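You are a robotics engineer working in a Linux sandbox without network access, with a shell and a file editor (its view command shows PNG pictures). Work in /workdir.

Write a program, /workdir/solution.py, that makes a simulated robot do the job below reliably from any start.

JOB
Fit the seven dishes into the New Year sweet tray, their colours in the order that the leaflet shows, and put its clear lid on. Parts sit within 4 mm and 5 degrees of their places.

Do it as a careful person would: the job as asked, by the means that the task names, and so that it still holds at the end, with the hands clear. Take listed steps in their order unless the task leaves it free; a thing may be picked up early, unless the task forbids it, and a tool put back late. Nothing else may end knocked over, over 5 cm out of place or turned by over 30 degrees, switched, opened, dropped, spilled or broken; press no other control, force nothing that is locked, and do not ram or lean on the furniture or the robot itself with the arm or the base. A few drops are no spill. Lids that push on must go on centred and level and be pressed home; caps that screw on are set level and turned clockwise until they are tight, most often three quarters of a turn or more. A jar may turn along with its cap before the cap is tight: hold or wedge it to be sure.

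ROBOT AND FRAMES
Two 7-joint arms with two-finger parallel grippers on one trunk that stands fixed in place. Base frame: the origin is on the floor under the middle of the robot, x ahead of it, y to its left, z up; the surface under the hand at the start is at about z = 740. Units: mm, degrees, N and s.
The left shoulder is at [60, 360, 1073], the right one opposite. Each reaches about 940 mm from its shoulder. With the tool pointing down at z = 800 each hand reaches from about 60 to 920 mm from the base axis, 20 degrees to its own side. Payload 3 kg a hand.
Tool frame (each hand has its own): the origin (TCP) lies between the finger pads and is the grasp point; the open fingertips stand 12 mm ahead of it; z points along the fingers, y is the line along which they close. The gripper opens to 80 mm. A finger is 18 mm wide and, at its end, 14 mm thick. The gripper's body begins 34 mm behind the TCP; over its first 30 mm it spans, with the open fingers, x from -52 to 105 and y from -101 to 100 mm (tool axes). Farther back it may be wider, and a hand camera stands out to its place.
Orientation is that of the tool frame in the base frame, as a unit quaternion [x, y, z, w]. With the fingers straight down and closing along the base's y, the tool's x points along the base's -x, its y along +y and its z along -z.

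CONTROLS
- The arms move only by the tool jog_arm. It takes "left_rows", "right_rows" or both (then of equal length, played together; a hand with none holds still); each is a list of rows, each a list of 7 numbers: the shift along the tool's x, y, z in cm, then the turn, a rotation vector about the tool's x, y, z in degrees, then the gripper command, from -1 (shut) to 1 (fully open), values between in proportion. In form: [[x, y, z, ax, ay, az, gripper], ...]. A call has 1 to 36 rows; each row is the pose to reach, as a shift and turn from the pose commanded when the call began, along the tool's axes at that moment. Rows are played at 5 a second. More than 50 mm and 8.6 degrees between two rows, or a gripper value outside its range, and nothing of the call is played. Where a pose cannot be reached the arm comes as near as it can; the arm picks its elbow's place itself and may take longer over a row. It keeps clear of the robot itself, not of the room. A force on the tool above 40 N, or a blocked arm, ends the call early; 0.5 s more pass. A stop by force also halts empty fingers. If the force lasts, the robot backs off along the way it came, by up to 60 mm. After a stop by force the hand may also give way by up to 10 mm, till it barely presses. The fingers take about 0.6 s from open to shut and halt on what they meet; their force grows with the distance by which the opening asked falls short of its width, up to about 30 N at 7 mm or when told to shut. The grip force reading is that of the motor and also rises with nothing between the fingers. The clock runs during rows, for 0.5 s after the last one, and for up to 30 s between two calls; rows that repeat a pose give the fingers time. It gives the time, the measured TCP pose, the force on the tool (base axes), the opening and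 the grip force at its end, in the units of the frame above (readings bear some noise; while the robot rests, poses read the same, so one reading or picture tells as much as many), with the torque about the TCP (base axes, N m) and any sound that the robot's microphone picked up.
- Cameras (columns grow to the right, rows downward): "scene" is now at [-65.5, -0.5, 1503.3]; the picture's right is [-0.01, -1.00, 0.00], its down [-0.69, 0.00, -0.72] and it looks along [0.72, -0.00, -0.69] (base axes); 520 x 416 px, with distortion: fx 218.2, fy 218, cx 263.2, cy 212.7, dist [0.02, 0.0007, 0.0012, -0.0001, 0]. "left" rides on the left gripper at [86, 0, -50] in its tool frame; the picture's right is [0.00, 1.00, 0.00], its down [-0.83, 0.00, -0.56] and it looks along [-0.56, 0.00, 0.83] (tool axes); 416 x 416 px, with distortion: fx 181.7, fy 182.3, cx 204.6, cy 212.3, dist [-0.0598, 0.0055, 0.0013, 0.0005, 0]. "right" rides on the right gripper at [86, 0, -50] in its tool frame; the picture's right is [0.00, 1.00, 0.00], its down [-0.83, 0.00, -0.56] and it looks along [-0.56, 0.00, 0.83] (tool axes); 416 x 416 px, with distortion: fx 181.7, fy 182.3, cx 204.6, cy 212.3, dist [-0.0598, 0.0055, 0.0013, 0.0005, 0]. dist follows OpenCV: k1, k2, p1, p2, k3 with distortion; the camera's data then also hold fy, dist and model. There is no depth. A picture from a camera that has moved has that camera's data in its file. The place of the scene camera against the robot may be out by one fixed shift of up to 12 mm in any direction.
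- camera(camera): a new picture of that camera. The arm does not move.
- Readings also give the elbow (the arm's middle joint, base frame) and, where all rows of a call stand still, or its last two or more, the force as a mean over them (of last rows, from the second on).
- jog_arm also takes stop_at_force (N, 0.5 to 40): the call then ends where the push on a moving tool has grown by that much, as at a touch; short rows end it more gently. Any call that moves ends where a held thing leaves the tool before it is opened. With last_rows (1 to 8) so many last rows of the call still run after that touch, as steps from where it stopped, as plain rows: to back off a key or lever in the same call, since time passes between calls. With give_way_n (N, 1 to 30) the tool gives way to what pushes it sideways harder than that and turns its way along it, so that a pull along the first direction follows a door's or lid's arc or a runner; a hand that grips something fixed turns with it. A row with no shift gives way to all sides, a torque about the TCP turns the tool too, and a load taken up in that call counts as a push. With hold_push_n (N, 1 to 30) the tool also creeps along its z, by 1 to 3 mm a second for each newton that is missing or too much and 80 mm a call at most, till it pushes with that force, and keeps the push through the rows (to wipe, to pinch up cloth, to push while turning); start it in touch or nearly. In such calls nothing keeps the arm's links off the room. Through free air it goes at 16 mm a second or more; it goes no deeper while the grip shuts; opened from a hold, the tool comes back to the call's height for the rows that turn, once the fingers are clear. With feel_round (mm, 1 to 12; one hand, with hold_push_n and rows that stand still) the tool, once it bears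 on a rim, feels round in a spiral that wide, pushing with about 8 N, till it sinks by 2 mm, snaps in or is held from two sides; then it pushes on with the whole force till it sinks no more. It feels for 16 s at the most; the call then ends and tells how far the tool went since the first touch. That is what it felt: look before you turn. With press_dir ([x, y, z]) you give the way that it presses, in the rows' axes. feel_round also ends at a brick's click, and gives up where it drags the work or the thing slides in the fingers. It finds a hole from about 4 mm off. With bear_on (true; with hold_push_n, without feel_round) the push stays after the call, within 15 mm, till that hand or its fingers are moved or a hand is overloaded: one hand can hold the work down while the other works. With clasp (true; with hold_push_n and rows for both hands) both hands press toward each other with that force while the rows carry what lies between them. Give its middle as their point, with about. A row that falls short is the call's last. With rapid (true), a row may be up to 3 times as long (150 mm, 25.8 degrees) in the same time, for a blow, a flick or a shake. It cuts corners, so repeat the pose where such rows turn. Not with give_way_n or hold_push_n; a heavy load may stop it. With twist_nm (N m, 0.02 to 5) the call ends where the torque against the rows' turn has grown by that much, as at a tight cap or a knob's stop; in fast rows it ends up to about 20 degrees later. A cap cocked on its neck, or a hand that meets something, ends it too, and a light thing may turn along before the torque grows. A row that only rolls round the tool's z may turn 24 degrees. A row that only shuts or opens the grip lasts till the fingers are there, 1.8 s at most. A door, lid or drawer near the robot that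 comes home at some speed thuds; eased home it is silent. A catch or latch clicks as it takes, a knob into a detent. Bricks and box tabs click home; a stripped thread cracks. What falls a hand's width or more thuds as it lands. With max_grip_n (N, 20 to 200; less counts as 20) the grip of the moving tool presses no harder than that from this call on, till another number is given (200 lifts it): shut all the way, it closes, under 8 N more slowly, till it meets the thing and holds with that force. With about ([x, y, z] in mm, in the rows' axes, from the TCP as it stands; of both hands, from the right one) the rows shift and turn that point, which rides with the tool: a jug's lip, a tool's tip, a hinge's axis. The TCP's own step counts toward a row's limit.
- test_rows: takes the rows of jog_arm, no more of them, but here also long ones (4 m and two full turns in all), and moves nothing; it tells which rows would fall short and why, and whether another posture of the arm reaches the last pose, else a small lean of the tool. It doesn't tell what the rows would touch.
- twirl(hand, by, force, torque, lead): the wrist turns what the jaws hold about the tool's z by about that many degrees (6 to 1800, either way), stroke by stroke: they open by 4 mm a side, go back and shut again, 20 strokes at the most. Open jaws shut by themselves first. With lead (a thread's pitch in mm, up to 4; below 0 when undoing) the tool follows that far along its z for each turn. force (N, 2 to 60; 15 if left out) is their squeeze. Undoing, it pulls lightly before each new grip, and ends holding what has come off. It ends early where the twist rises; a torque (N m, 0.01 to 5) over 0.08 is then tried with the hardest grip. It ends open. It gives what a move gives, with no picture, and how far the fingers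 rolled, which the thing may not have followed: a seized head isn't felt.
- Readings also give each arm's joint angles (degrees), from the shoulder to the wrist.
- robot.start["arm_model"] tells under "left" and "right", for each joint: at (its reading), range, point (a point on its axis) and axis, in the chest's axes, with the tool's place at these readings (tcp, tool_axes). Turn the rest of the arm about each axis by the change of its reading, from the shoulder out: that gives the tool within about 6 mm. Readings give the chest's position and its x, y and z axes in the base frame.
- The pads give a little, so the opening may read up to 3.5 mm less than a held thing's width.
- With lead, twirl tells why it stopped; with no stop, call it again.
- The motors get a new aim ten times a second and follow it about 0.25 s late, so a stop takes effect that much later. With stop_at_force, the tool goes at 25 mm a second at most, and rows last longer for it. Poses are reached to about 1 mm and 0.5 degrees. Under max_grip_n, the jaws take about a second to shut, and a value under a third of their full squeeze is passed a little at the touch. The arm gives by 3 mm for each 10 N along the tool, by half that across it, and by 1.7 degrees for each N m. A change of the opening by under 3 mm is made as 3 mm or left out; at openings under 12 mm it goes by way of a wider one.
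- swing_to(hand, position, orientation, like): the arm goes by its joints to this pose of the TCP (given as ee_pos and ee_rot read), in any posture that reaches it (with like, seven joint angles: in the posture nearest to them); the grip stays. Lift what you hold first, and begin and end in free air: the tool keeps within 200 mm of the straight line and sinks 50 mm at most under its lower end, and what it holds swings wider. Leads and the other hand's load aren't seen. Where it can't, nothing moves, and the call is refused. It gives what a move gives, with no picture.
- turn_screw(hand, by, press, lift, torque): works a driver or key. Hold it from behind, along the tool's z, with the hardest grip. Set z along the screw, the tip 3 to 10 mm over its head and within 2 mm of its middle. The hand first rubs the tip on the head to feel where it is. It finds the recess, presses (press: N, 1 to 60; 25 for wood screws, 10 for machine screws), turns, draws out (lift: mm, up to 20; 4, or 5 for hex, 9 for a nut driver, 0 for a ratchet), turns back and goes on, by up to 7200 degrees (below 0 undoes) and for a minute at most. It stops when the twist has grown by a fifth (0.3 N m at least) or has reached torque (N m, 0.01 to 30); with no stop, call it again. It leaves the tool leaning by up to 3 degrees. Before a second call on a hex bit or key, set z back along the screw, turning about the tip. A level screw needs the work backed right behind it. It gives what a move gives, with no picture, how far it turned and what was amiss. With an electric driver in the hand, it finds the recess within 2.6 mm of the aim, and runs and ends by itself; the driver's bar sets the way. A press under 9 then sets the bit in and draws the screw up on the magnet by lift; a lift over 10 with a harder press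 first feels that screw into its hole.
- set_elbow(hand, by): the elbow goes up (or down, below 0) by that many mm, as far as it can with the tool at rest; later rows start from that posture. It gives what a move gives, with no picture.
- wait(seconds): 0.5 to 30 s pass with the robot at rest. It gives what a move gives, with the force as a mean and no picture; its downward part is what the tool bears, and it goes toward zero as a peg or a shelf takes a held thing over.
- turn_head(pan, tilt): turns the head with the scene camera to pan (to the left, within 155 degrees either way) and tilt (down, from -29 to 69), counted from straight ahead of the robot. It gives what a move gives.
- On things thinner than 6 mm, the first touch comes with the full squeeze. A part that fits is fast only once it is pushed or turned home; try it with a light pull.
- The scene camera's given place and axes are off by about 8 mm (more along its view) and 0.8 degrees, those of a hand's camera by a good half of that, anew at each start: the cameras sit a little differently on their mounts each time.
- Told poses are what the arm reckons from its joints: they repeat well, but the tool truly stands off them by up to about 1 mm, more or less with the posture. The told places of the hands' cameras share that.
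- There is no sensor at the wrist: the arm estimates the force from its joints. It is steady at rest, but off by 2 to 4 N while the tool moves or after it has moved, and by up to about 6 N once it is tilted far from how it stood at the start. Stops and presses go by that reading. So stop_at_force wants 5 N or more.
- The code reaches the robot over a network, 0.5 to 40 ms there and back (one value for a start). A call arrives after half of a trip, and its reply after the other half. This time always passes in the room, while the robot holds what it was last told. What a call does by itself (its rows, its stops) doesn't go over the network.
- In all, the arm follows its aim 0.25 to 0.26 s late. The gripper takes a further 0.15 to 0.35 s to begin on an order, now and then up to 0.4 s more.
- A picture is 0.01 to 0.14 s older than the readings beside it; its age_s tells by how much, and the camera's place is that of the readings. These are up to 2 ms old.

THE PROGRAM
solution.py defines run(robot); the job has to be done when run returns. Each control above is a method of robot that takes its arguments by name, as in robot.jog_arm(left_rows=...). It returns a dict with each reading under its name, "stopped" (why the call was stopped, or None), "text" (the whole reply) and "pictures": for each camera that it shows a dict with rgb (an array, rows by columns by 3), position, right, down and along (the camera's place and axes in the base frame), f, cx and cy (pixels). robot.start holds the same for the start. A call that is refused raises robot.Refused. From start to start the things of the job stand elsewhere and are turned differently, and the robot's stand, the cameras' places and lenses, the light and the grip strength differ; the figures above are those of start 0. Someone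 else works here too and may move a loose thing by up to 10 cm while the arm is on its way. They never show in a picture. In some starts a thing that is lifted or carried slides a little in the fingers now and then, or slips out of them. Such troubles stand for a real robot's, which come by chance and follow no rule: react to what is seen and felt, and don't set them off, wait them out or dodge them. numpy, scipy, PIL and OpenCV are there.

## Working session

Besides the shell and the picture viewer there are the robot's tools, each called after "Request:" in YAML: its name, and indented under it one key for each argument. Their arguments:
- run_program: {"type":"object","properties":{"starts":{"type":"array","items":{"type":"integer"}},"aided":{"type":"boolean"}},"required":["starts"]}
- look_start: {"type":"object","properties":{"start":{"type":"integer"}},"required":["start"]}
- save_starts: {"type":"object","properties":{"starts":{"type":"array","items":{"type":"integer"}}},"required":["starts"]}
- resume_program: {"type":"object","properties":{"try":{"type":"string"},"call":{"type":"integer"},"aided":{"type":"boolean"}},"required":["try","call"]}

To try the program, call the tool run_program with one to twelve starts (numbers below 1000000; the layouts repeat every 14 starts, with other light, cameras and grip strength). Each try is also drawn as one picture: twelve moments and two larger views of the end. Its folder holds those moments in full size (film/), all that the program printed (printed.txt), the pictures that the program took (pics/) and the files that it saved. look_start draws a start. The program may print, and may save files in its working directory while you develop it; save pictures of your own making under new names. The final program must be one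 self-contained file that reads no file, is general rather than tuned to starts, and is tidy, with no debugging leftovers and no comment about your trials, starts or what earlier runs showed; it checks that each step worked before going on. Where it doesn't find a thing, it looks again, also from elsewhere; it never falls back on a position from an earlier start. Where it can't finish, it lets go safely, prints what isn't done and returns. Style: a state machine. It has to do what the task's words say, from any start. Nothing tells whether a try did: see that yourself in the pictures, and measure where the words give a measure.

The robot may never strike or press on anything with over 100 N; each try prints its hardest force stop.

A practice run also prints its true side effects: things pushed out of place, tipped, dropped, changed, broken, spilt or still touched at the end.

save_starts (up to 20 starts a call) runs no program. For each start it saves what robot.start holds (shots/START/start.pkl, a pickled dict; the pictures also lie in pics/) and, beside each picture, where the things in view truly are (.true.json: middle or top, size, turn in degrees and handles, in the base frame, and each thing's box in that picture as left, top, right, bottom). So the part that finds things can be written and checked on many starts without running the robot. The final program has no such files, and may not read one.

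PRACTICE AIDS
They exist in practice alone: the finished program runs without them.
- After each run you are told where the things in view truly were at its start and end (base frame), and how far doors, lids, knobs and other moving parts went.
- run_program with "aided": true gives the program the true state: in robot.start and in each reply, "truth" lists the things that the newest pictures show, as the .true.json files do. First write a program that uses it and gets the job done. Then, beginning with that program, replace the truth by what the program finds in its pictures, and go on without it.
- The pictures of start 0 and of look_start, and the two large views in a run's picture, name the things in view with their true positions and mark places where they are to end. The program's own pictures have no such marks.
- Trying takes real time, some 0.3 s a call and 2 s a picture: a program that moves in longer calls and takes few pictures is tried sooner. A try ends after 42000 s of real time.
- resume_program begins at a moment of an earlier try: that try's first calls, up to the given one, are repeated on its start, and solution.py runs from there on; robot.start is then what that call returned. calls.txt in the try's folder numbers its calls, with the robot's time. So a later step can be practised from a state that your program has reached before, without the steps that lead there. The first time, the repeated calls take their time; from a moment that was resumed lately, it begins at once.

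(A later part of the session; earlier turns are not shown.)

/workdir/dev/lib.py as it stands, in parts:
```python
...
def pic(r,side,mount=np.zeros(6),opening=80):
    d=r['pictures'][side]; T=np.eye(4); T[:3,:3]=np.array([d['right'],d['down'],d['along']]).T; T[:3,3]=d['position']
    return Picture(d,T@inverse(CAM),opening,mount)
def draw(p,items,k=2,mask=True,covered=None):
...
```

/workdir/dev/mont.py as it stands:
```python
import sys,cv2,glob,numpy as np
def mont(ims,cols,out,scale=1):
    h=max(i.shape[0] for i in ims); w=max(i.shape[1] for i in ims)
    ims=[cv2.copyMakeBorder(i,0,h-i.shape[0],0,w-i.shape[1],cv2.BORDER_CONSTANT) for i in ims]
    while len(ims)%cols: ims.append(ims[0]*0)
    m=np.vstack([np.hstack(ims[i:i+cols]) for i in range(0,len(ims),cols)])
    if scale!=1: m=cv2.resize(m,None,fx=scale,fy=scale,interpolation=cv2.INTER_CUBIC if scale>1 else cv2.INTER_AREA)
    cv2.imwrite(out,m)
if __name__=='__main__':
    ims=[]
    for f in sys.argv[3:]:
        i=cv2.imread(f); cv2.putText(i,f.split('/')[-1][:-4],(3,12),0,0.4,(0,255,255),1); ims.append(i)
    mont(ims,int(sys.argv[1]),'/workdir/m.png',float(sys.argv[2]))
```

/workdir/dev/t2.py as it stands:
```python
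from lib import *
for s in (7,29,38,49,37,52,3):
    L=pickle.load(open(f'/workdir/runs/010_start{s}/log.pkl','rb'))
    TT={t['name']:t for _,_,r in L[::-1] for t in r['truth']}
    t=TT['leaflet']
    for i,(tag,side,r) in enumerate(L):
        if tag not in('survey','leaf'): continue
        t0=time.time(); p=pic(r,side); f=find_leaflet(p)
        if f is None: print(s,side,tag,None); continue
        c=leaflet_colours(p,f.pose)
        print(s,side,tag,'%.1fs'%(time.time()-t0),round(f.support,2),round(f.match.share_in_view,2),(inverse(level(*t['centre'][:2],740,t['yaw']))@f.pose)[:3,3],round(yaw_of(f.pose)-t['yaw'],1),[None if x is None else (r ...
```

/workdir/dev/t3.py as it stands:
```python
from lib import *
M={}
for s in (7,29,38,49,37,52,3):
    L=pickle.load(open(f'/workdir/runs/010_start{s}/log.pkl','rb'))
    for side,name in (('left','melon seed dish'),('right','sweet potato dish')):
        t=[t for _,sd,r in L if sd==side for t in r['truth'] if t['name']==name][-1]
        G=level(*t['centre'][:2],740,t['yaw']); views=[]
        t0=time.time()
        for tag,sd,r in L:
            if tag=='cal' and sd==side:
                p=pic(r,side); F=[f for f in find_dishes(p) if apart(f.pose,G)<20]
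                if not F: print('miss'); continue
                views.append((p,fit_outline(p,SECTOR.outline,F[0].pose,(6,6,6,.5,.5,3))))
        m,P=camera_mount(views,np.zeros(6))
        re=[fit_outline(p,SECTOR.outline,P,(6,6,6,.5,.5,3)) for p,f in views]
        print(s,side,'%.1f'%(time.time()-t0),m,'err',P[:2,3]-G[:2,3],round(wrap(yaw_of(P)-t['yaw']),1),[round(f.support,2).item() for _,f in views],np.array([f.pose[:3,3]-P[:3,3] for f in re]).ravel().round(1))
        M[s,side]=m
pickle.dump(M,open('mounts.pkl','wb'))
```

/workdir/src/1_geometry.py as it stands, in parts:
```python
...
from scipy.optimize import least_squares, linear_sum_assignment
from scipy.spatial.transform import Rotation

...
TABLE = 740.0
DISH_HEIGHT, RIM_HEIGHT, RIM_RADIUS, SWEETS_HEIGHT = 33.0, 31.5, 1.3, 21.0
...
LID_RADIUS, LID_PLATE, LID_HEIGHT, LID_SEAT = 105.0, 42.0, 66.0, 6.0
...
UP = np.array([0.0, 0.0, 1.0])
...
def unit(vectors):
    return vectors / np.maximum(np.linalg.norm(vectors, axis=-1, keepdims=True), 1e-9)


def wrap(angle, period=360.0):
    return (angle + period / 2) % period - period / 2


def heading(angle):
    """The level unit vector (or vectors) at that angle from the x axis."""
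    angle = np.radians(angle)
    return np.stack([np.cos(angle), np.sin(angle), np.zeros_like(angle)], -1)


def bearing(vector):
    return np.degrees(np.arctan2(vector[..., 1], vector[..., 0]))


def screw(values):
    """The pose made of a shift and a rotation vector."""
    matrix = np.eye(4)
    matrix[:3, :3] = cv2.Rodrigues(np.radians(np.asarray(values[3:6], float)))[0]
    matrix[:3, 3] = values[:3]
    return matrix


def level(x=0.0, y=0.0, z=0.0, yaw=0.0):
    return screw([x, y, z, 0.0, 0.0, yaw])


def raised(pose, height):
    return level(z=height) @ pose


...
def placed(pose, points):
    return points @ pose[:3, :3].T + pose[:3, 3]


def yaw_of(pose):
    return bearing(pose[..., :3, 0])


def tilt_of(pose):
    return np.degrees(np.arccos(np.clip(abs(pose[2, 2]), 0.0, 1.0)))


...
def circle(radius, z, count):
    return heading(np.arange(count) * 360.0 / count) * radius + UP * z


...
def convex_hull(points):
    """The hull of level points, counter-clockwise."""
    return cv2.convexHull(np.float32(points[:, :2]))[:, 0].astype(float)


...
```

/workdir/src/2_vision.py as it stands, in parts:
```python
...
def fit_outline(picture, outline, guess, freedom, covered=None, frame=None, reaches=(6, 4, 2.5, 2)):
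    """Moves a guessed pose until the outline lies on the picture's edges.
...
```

View /workdir/m.png

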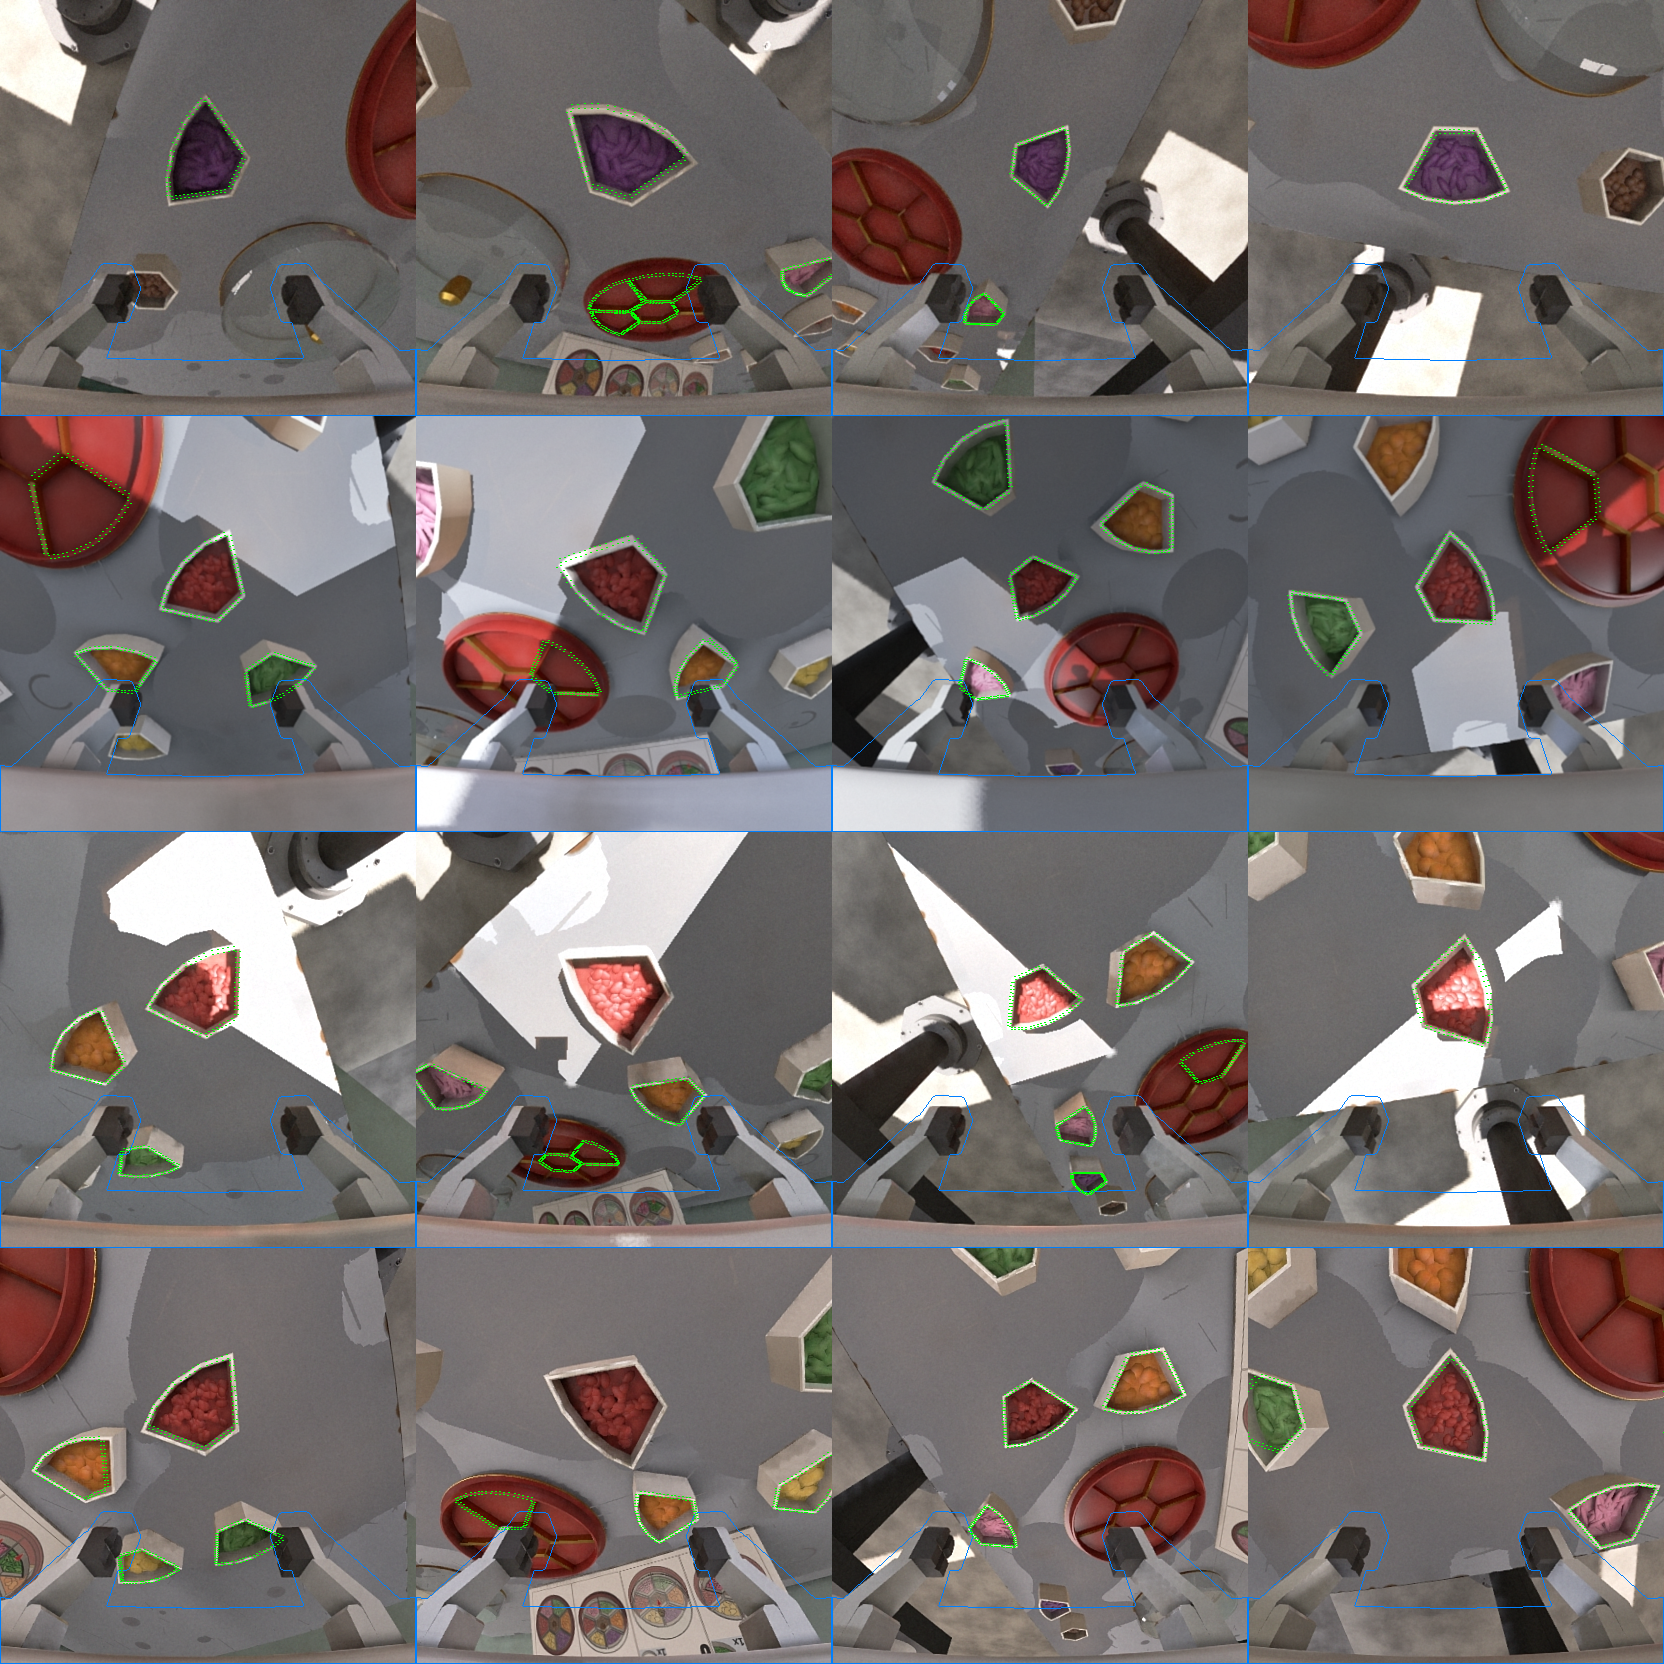

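```bash
cd /workdir
cat > src/3_planning.py <<'E'
# ------------------------------------------------------------------ what an arm can do
SHOULDERS = {"left": np.array([60.0, 360.0, 1073.0]), "right": np.array([60.0, -360.0, 1073.0])}
MIDDLE_ROLL = {"left": 125.0, "right": -125.0}
ARM_LENGTH, WRIST_BEHIND, WRIST_ASIDE = 719.3, 207.0, 88.0
LEAST_REACH, MOST_ROLL = 8.0, 160.0
CAMERA_IN_TOOL = np.array([86.0, 0.0, -50.0])
LOOK_HEIGHT, CARRY_HEIGHT = 70.0, 50.0      # of the hand over its grip, of a load over the table


def tool_pose(position, yaw, tilt):
    """Fingers down and tilted toward yaw. The camera is on that side, and rises with the tilt."""
    return level(*position, yaw) @ screw([0, 0, 0, 0, -tilt, 0]) @ screw([0, 0, 0, 180, 0, 0])


def viewing_pose(point, distance, yaw, tilt):
    """The pose of a tool whose camera has the point that far before it."""
    turned = tool_pose(np.zeros(3), yaw, tilt)
    seen = CAMERA_IN_TOOL + distance * np.array([-0.35, 0.0, 0.937])
    return level(*(point - placed(turned, seen))) @ turned


def spare_reach(side, tools):
    """How much farther the arm could stretch at these poses."""
    fingers = tools[..., :3, 2]
    wrist = tools[..., :3, 3] - WRIST_BEHIND * fingers - SHOULDERS[side]
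    along = (wrist * fingers).sum(-1)
    across = np.sqrt(np.maximum((wrist * wrist).sum(-1) - along ** 2, 0.0))
    return ARM_LENGTH - np.hypot(across - WRIST_ASIDE, along)


def wrist_roll(side, tools):
    """How far the wrist is rolled from the middle of its range at these poses."""
    return wrap(yaw_of(tools) - bearing(tools[..., :3, 3] - SHOULDERS[side]) - MIDDLE_ROLL[side])


def stretch(side, start, end, step=40.0, turn=7.0):
    """Poses on the straight way after start up to end, turning the way that the wrist allows."""
    ends = np.array([start, end])
    yaws = bearing(ends[:, :3, 3] - SHOULDERS[side]) + MIDDLE_ROLL[side] + wrist_roll(side, ends)
    leans = Rotation.from_euler("z", -yaws[:, None], degrees=True) * Rotation.from_matrix(ends[:, :3, :3])
    angle = np.hypot(yaws[1] - yaws[0], np.degrees((leans[0].inv() * leans[1]).magnitude()))
    count = int(max(np.linalg.norm(end[:3, 3] - start[:3, 3]) / step, angle / turn)) + 1
    shares = np.arange(1, count + 1)[:, None] / count
    poses = np.tile(np.eye(4), (count, 1, 1))
    poses[:, :3, 3] = start[:3, 3] + shares * (end[:3, 3] - start[:3, 3])
    poses[:, :3, :3] = (Rotation.from_euler("z", yaws[0] + shares * (yaws[1] - yaws[0]), degrees=True)
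                        * Slerp([0, 1], leans)(shares[:, 0])).as_matrix()
    return poses


def gripper_points(opening):
    """Points on the leading faces of the fingers, the gripper's body and the wrist."""
    fingers = [(x, side * (opening / 2 + y), z) for x in (-9, 0, 9) for side in (-1, 1)
               for y, z in ((0, 12), (7, 12), (14, 12), (27, -22))]
    body = [(x, y, -34) for x in (-52, -26, 0, 35, 70, 105) for y in range(-100, 101, 20)]
    return np.vstack([fingers, body, circle(70, -110, 8), circle(120, -WRIST_BEHIND, 8)])


class Obstacles:
    """A map of how high things stand on the table."""
    CELL, CORNER, MARGIN = 2.0, np.array([200.0, -900.0]), 3.0

    def __init__(self, solids):
        self.heights = np.full((600, 900), TABLE, np.float32)
        for solid in sorted(solids, key=lambda each: each[:, 2].max()):
            cells = np.int32(np.round((convex_hull(solid) - self.CORNER) / self.CELL))
            cv2.fillConvexPoly(self.heights, cells[:, ::-1], float(solid[:, 2].max()))
        size = 2 * int(round(self.MARGIN / self.CELL)) + 1
        self.heights = cv2.dilate(self.heights, cv2.getStructuringElement(cv2.MORPH_ELLIPSE, (size, size)))

    def clearance(self, poses, points):
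        """For each pose, how far the lowest of its points stays over what is below it."""
        spread = points @ poses[..., :3, :3].swapaxes(-1, -2) + poses[..., None, :3, 3]
        cells = np.round((spread[..., :2] - self.CORNER) / self.CELL).astype(int)
        cells = np.clip(cells, 0, np.array(self.heights.shape) - 1)
        return (spread[..., 2] - self.heights[cells[..., 0], cells[..., 1]]).min(-1)


def strain(side, tools, obstacles, opening):
    """How awkward these poses are: near 0 with room to spare, infinite if they are impossible."""
    spare = np.stack([(spare_reach(side, tools) - LEAST_REACH) / 12.0,
                      (MOST_ROLL - abs(wrist_roll(side, tools))) / 15.0,
                      np.zeros(tools.shape[:-2])])
    reached = spare.min(0) >= 0
    spare[2][reached] = (obstacles.clearance(tools[reached], gripper_points(opening)) - 2.0) / 4.0
    return np.where(spare.min(0) >= 0, np.exp(-abs(spare)).sum(0), np.inf)


def route(side, start, end, obstacles, points, step):
    """A way between two poses in free air for a tool with these points, or None."""
    middle = (start[:3, 3] + end[:3, 3]) / 2
    outward = (middle - SHOULDERS[side]) * [1, 1, 0]
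    near = middle - unit(outward) * max(0.0, np.linalg.norm(outward) - 620.0)
    detours = ([], [(end[:3, 3], start)], [(start[:3, 3], end)], [(near, start), (near, end)])
    least = min(LEAST_REACH, *spare_reach(side, np.array([start, end]))) - 3.0
    for rise, detour in itertools.product((0.0, 30.0), detours):
        stops = [start] + [level(*(place - turned[:3, 3])) @ turned for place, turned in detour] + [end]
        stops = [start] + [raised(stop, rise) for stop in stops] + [end] if rise else stops
        poses = np.vstack([stretch(side, *pair, step) for pair in itertools.pairwise(stops)])
        if spare_reach(side, poses).min() > least and obstacles.clearance(poses, points).min() > 4.0:
            return poses
    return None


# ------------------------------------------------------------------ grips and transfers
def wall_grips(walls):
    """Tool poses that pinch a dish's walls, each given as a point and a direction, and their costs."""
    grips, costs = [], []
    for (point, direction), flip, tilt in itertools.product(walls, (0, 180), (0, 10, 15, 20, 25, 30)):
        tips = (np.r_[point, SWEETS_HEIGHT + 1.5 + 9.0 * np.sin(np.radians(tilt))]
                + heading(direction + flip) * tilt / 10.0)
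        grips.append(tool_pose(tips, direction + flip, tilt) @ level(z=-12.0))
        costs.append(((tilt - 17.0) / 25.0) ** 2)
    return np.array(grips), np.array(costs)


def wall(shape, index, distance=None):
    """A point on one of a dish's walls, by default its middle, and the wall's direction."""
    start, end = shape.corners[index], shape.corners[(index + 1) % len(shape.corners)]
    point = (start + end) / 2 if distance is None else start + unit(end - start) * distance
    return point, bearing(end - start)


def knob_grips():
    grips = [(tool_pose(UP * (LID_PLATE + 16.5), yaw, tilt), ((tilt - 12.0) / 25.0) ** 2)
             for yaw in range(0, 360, 15) for tilt in (5, 10, 15, 20, 25)]
    return tuple(map(np.array, zip(*grips)))


SECTOR_GRIPS = wall_grips([wall(SECTOR, 0, 15), wall(SECTOR, 0, 28), wall(SECTOR, 2), wall(SECTOR, 3),
                           wall(SECTOR, 5, 25), wall(SECTOR, 5, 38), wall(SECTOR, 6)])
HEXAGON_GRIPS = wall_grips([wall(HEXAGON, index) for index in range(6)])
E
sed -i 's/^from scipy.spatial.transform import Rotation$/from scipy.spatial.transform import Rotation, Slerp/' src/1_geometry.py
cd dev; cat > p1.py <<'E'
from lib import *
SL={'melon seed dish':0,'candied ginger dish':60,'sweet potato dish':120,'candied kumquat dish':180,'winter melon dish':240,'candied coconut dish':300}
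ORDER=['tamarind dish','candied ginger dish','melon seed dish','sweet potato dish','candied kumquat dish','candied coconut dish','winter melon dish']
def truth(s):
    T={}
    for f in glob.glob(f'/workdir/shots/{s}/pics/*.true.json'):
        for t in json.load(open(f))['things']: T[t['name']]=level(*t['centre'][:2],740,t['yaw'])
    return T
for s in range(14):
    T=truth(s); tray=T['lacquer sweet tray']; lid=T['clear tray lid']
    P={n:T[n] for n in ORDER}; out=[]
    for n in ORDER:
        sh=lambda n:HEXAGON if n==ORDER[0] else SECTOR
        sol=[placed(P[m],sh(m).solid) for m in P if m!=n]+[placed(tray,circle(107,23,24)),placed(lid,circle(105,42,24)),placed(lid,circle(20,66,12))]
        ob=Obstacles(sol); G,C=HEXAGON_GRIPS if n==ORDER[0] else SECTOR_GRIPS
        goal=tray@level(z=9) if n==ORDER[0] else tray@level(yaw=SL[n])@level(64,0,9)
        r=''; 
        for side in('left','right'):
            a=strain(side,P[n]@G,ob,22)+C; b=strain(side,goal@G,ob,16)+C
            d=a+b-C
            def f(c,pose):
                i=c.argmin(); return '  -  ' if np.isinf(c[i]) else '%d/%d'%(min(99,spare_reach(side,pose@G[i])),round(tilt_of(G[i])))
            r+=f' {side[0]}[{f(a,P[n])} {f(b,goal)} {"D" if np.isfinite(d.min()) else ""}]'
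        out.append(n.split()[-2][:4]+r); P[n]=goal
    print(s,round(np.linalg.norm(tray[:2,3]-[60,-360])),' | '.join(out[1:]))
E
python p1.py
```

```text
0 797 ging l[29/20   -   ] r[  -   24/25 ] | seed l[99/15 21/30 D] r[62/15 94/15 D] | pota l[99/15   -   ] r[99/15 20/25 D] | kumq l[60/15 68/15 ] r[  -   36/25 ] | coco l[99/15 78/15 D] r[99/15 99/15 D] | melo l[99/15 77/15 D] r[  -   31/10 ]
1 790 ging l[30/30   -   ] r[  -   31/25 ] | seed l[99/15 22/30 D] r[48/20 99/15 D] | pota l[46/20   -   ] r[99/15 26/25 D] | kumq l[57/15 68/15 ] r[  -   31/20 ] | coco l[99/15 79/15 D] r[99/15 99/15 D] | melo l[99/15 78/15 D] r[  -   36/10 ]
2 804 ging l[62/15   -   ] r[  -   27/30 ] | seed l[99/15   -   ] r[52/20 68/15 D] | pota l[80/15   -   ] r[99/15   -   ] | kumq l[46/20 43/20 ] r[  -   47/20 ] | coco l[99/15 34/25 D] r[99/15 96/15 D] | melo l[99/15 19/15 D] r[  -   37/15 ]
3 802 ging l[70/20   -   ] r[  -   20/25 ] | seed l[99/15   -   ] r[53/20 79/15 D] | pota l[61/15   -   ] r[99/15   -   ] | kumq l[55/15 64/20 ] r[  -   37/20 ] | coco l[99/15 58/20 D] r[99/15 94/15 D] | melo l[99/15 49/15 D] r[  -   41/10 ]
4 810 ging l[71/15   -   ] r[  -   20/30 ] | seed l[99/15   -   ] r[66/15 81/15 D] | pota l[99/15   -   ] r[99/15 16/30 ] | kumq l[92/15 55/20 D] r[  -   22/25 ] | coco l[99/15 69/20 D] r[99/15 89/15 D] | melo l[99/15 55/15 D] r[  -   72/15 ]
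5 797 ging l[70/15   -   ] r[  -   25/25 ] | seed l[99/15   -   ] r[48/20 93/15 D] | pota l[71/15   -   ] r[99/15 20/25 D] | kumq l[8/30 39/25 ] r[  -   38/25 ] | coco l[99/15 42/20 D] r[99/15 99/15 D] | melo l[99/15 30/20 D] r[  -   32/10 ]
6 804 ging l[54/20   -   ] r[  -   27/30 ] | seed l[99/15 17/30 ] r[57/15 89/15 D] | pota l[99/15   -   ] r[99/15 23/30 D] | kumq l[63/15 67/20 ] r[  -   25/25 ] | coco l[99/15 72/15 D] r[99/15 94/15 D] | melo l[99/15 69/15 D] r[12/30 76/15 ]
7 801 ging l[17/30   -   ] r[  -   20/25 ] | seed l[99/15   -   ] r[99/15 85/15 D] | pota l[91/15   -   ] r[99/15   -   ] | kumq l[99/15 32/20 D] r[40/20 40/25 ] | coco l[99/15 38/20 D] r[99/15 99/15 D] | melo l[78/15 27/20 D] r[  -   34/10 ]
8 803 ging l[54/20   -   ] r[  -   27/30 ] | seed l[99/15   -   ] r[49/20 86/15 D] | pota l[91/15   -   ] r[99/15 22/30 D] | kumq l[62/15 60/20 ] r[  -   33/25 ] | coco l[99/15 70/20 D] r[99/15 97/15 D] | melo l[99/15 57/15 D] r[  -   27/10 ]
9 807 ging l[74/15   -   ] r[  -   24/30 ] | seed l[99/15   -   ] r[84/15 67/15 D] | pota l[99/15   -   ] r[99/15   -   ] | kumq l[67/20 42/20 ] r[  -   40/20 ] | coco l[99/15 29/20 D] r[99/15 92/15 D] | melo l[99/15 22/15 D] r[  -   43/10 ]
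10 781 ging l[67/20   -   ] r[  -   40/25 ] | seed l[99/15   -   ] r[49/15 99/15 D] | pota l[49/20   -   ] r[99/15 25/25 D] | kumq l[36/25 42/20 ] r[  -   48/20 ] | coco l[99/15 47/20 D] r[99/15 99/15 D] | melo l[99/15 35/15 D] r[26/25 38/15 ]
11 790 ging l[72/15   -   ] r[  -   31/25 ] | seed l[99/15   -   ] r[54/20 95/15 D] | pota l[99/15   -   ] r[99/15   -   ] | kumq l[46/20 63/20 ] r[  -   42/20 ] | coco l[99/15 64/20 D] r[99/15 99/15 D] | melo l[99/15 54/15 D] r[  -   46/10 ]
12 806 ging l[60/15   -   ] r[  -   25/30 ] | seed l[99/15   -   ] r[67/15 75/15 D] | pota l[55/15   -   ] r[99/15   -   ] | kumq l[70/15 44/20 ] r[23/30 32/20 ] | coco l[99/15 41/20 D] r[99/15 89/15 D] | melo l[99/15 31/15 D] r[  -   35/10 ]
13 804 ging l[58/20   -   ] r[  -   27/30 ] | seed l[99/15   -   ] r[58/15 76/15 D] | pota l[67/15   -   ] r[99/15   -   ] | kumq l[79/15 54/20 ] r[  -   36/20 ] | coco l[99/15 48/20 D] r[99/15 93/15 D] | melo l[99/15 39/15 D] r[9/30 40/10 ]
```

```bash
cd /workdir/dev; cat > v3.py <<'E'
from lib import *
M=pickle.load(open('mounts.pkl','rb'))
ims=[]
for s in (7,37,3):
    L=pickle.load(open(f'/workdir/runs/010_start{s}/log.pkl','rb'))
    for tag,sd,r in L:
        if tag=='lid':
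            p=pic(r,sd,M[s,sd],48); t=[t for t in r['truth'] if 'lid' in t['name']][0]
            f=fit_outline(p,knob_outline,level(*t['centre'][:2],740),(8,8,.5,.1,.1,.1))
            print(s,f.support,f.pose[:2,3]-t['centre'][:2])
            ims.append(draw(p,[(knob_outline,f.pose),(lambda e:circle(105,0,40),f.pose)],k=2,mask=False)[:700])
mont([ims[i] for i in (0,2,1,5)],2,'../m.png')
E
python v3.py
```

```text
7 0.8947368421052632 [-0.2 -0.2]
7 0.972972972972973 [ 0.01 -0.18]
37 0.8947368421052632 [-0.56 -0.49]
37 0.9473684210526315 [-0.8  -0.24]
3 0.8717948717948718 [-0.1  -0.14]
3 0.9473684210526315 [ 0.63 -0.69]
```

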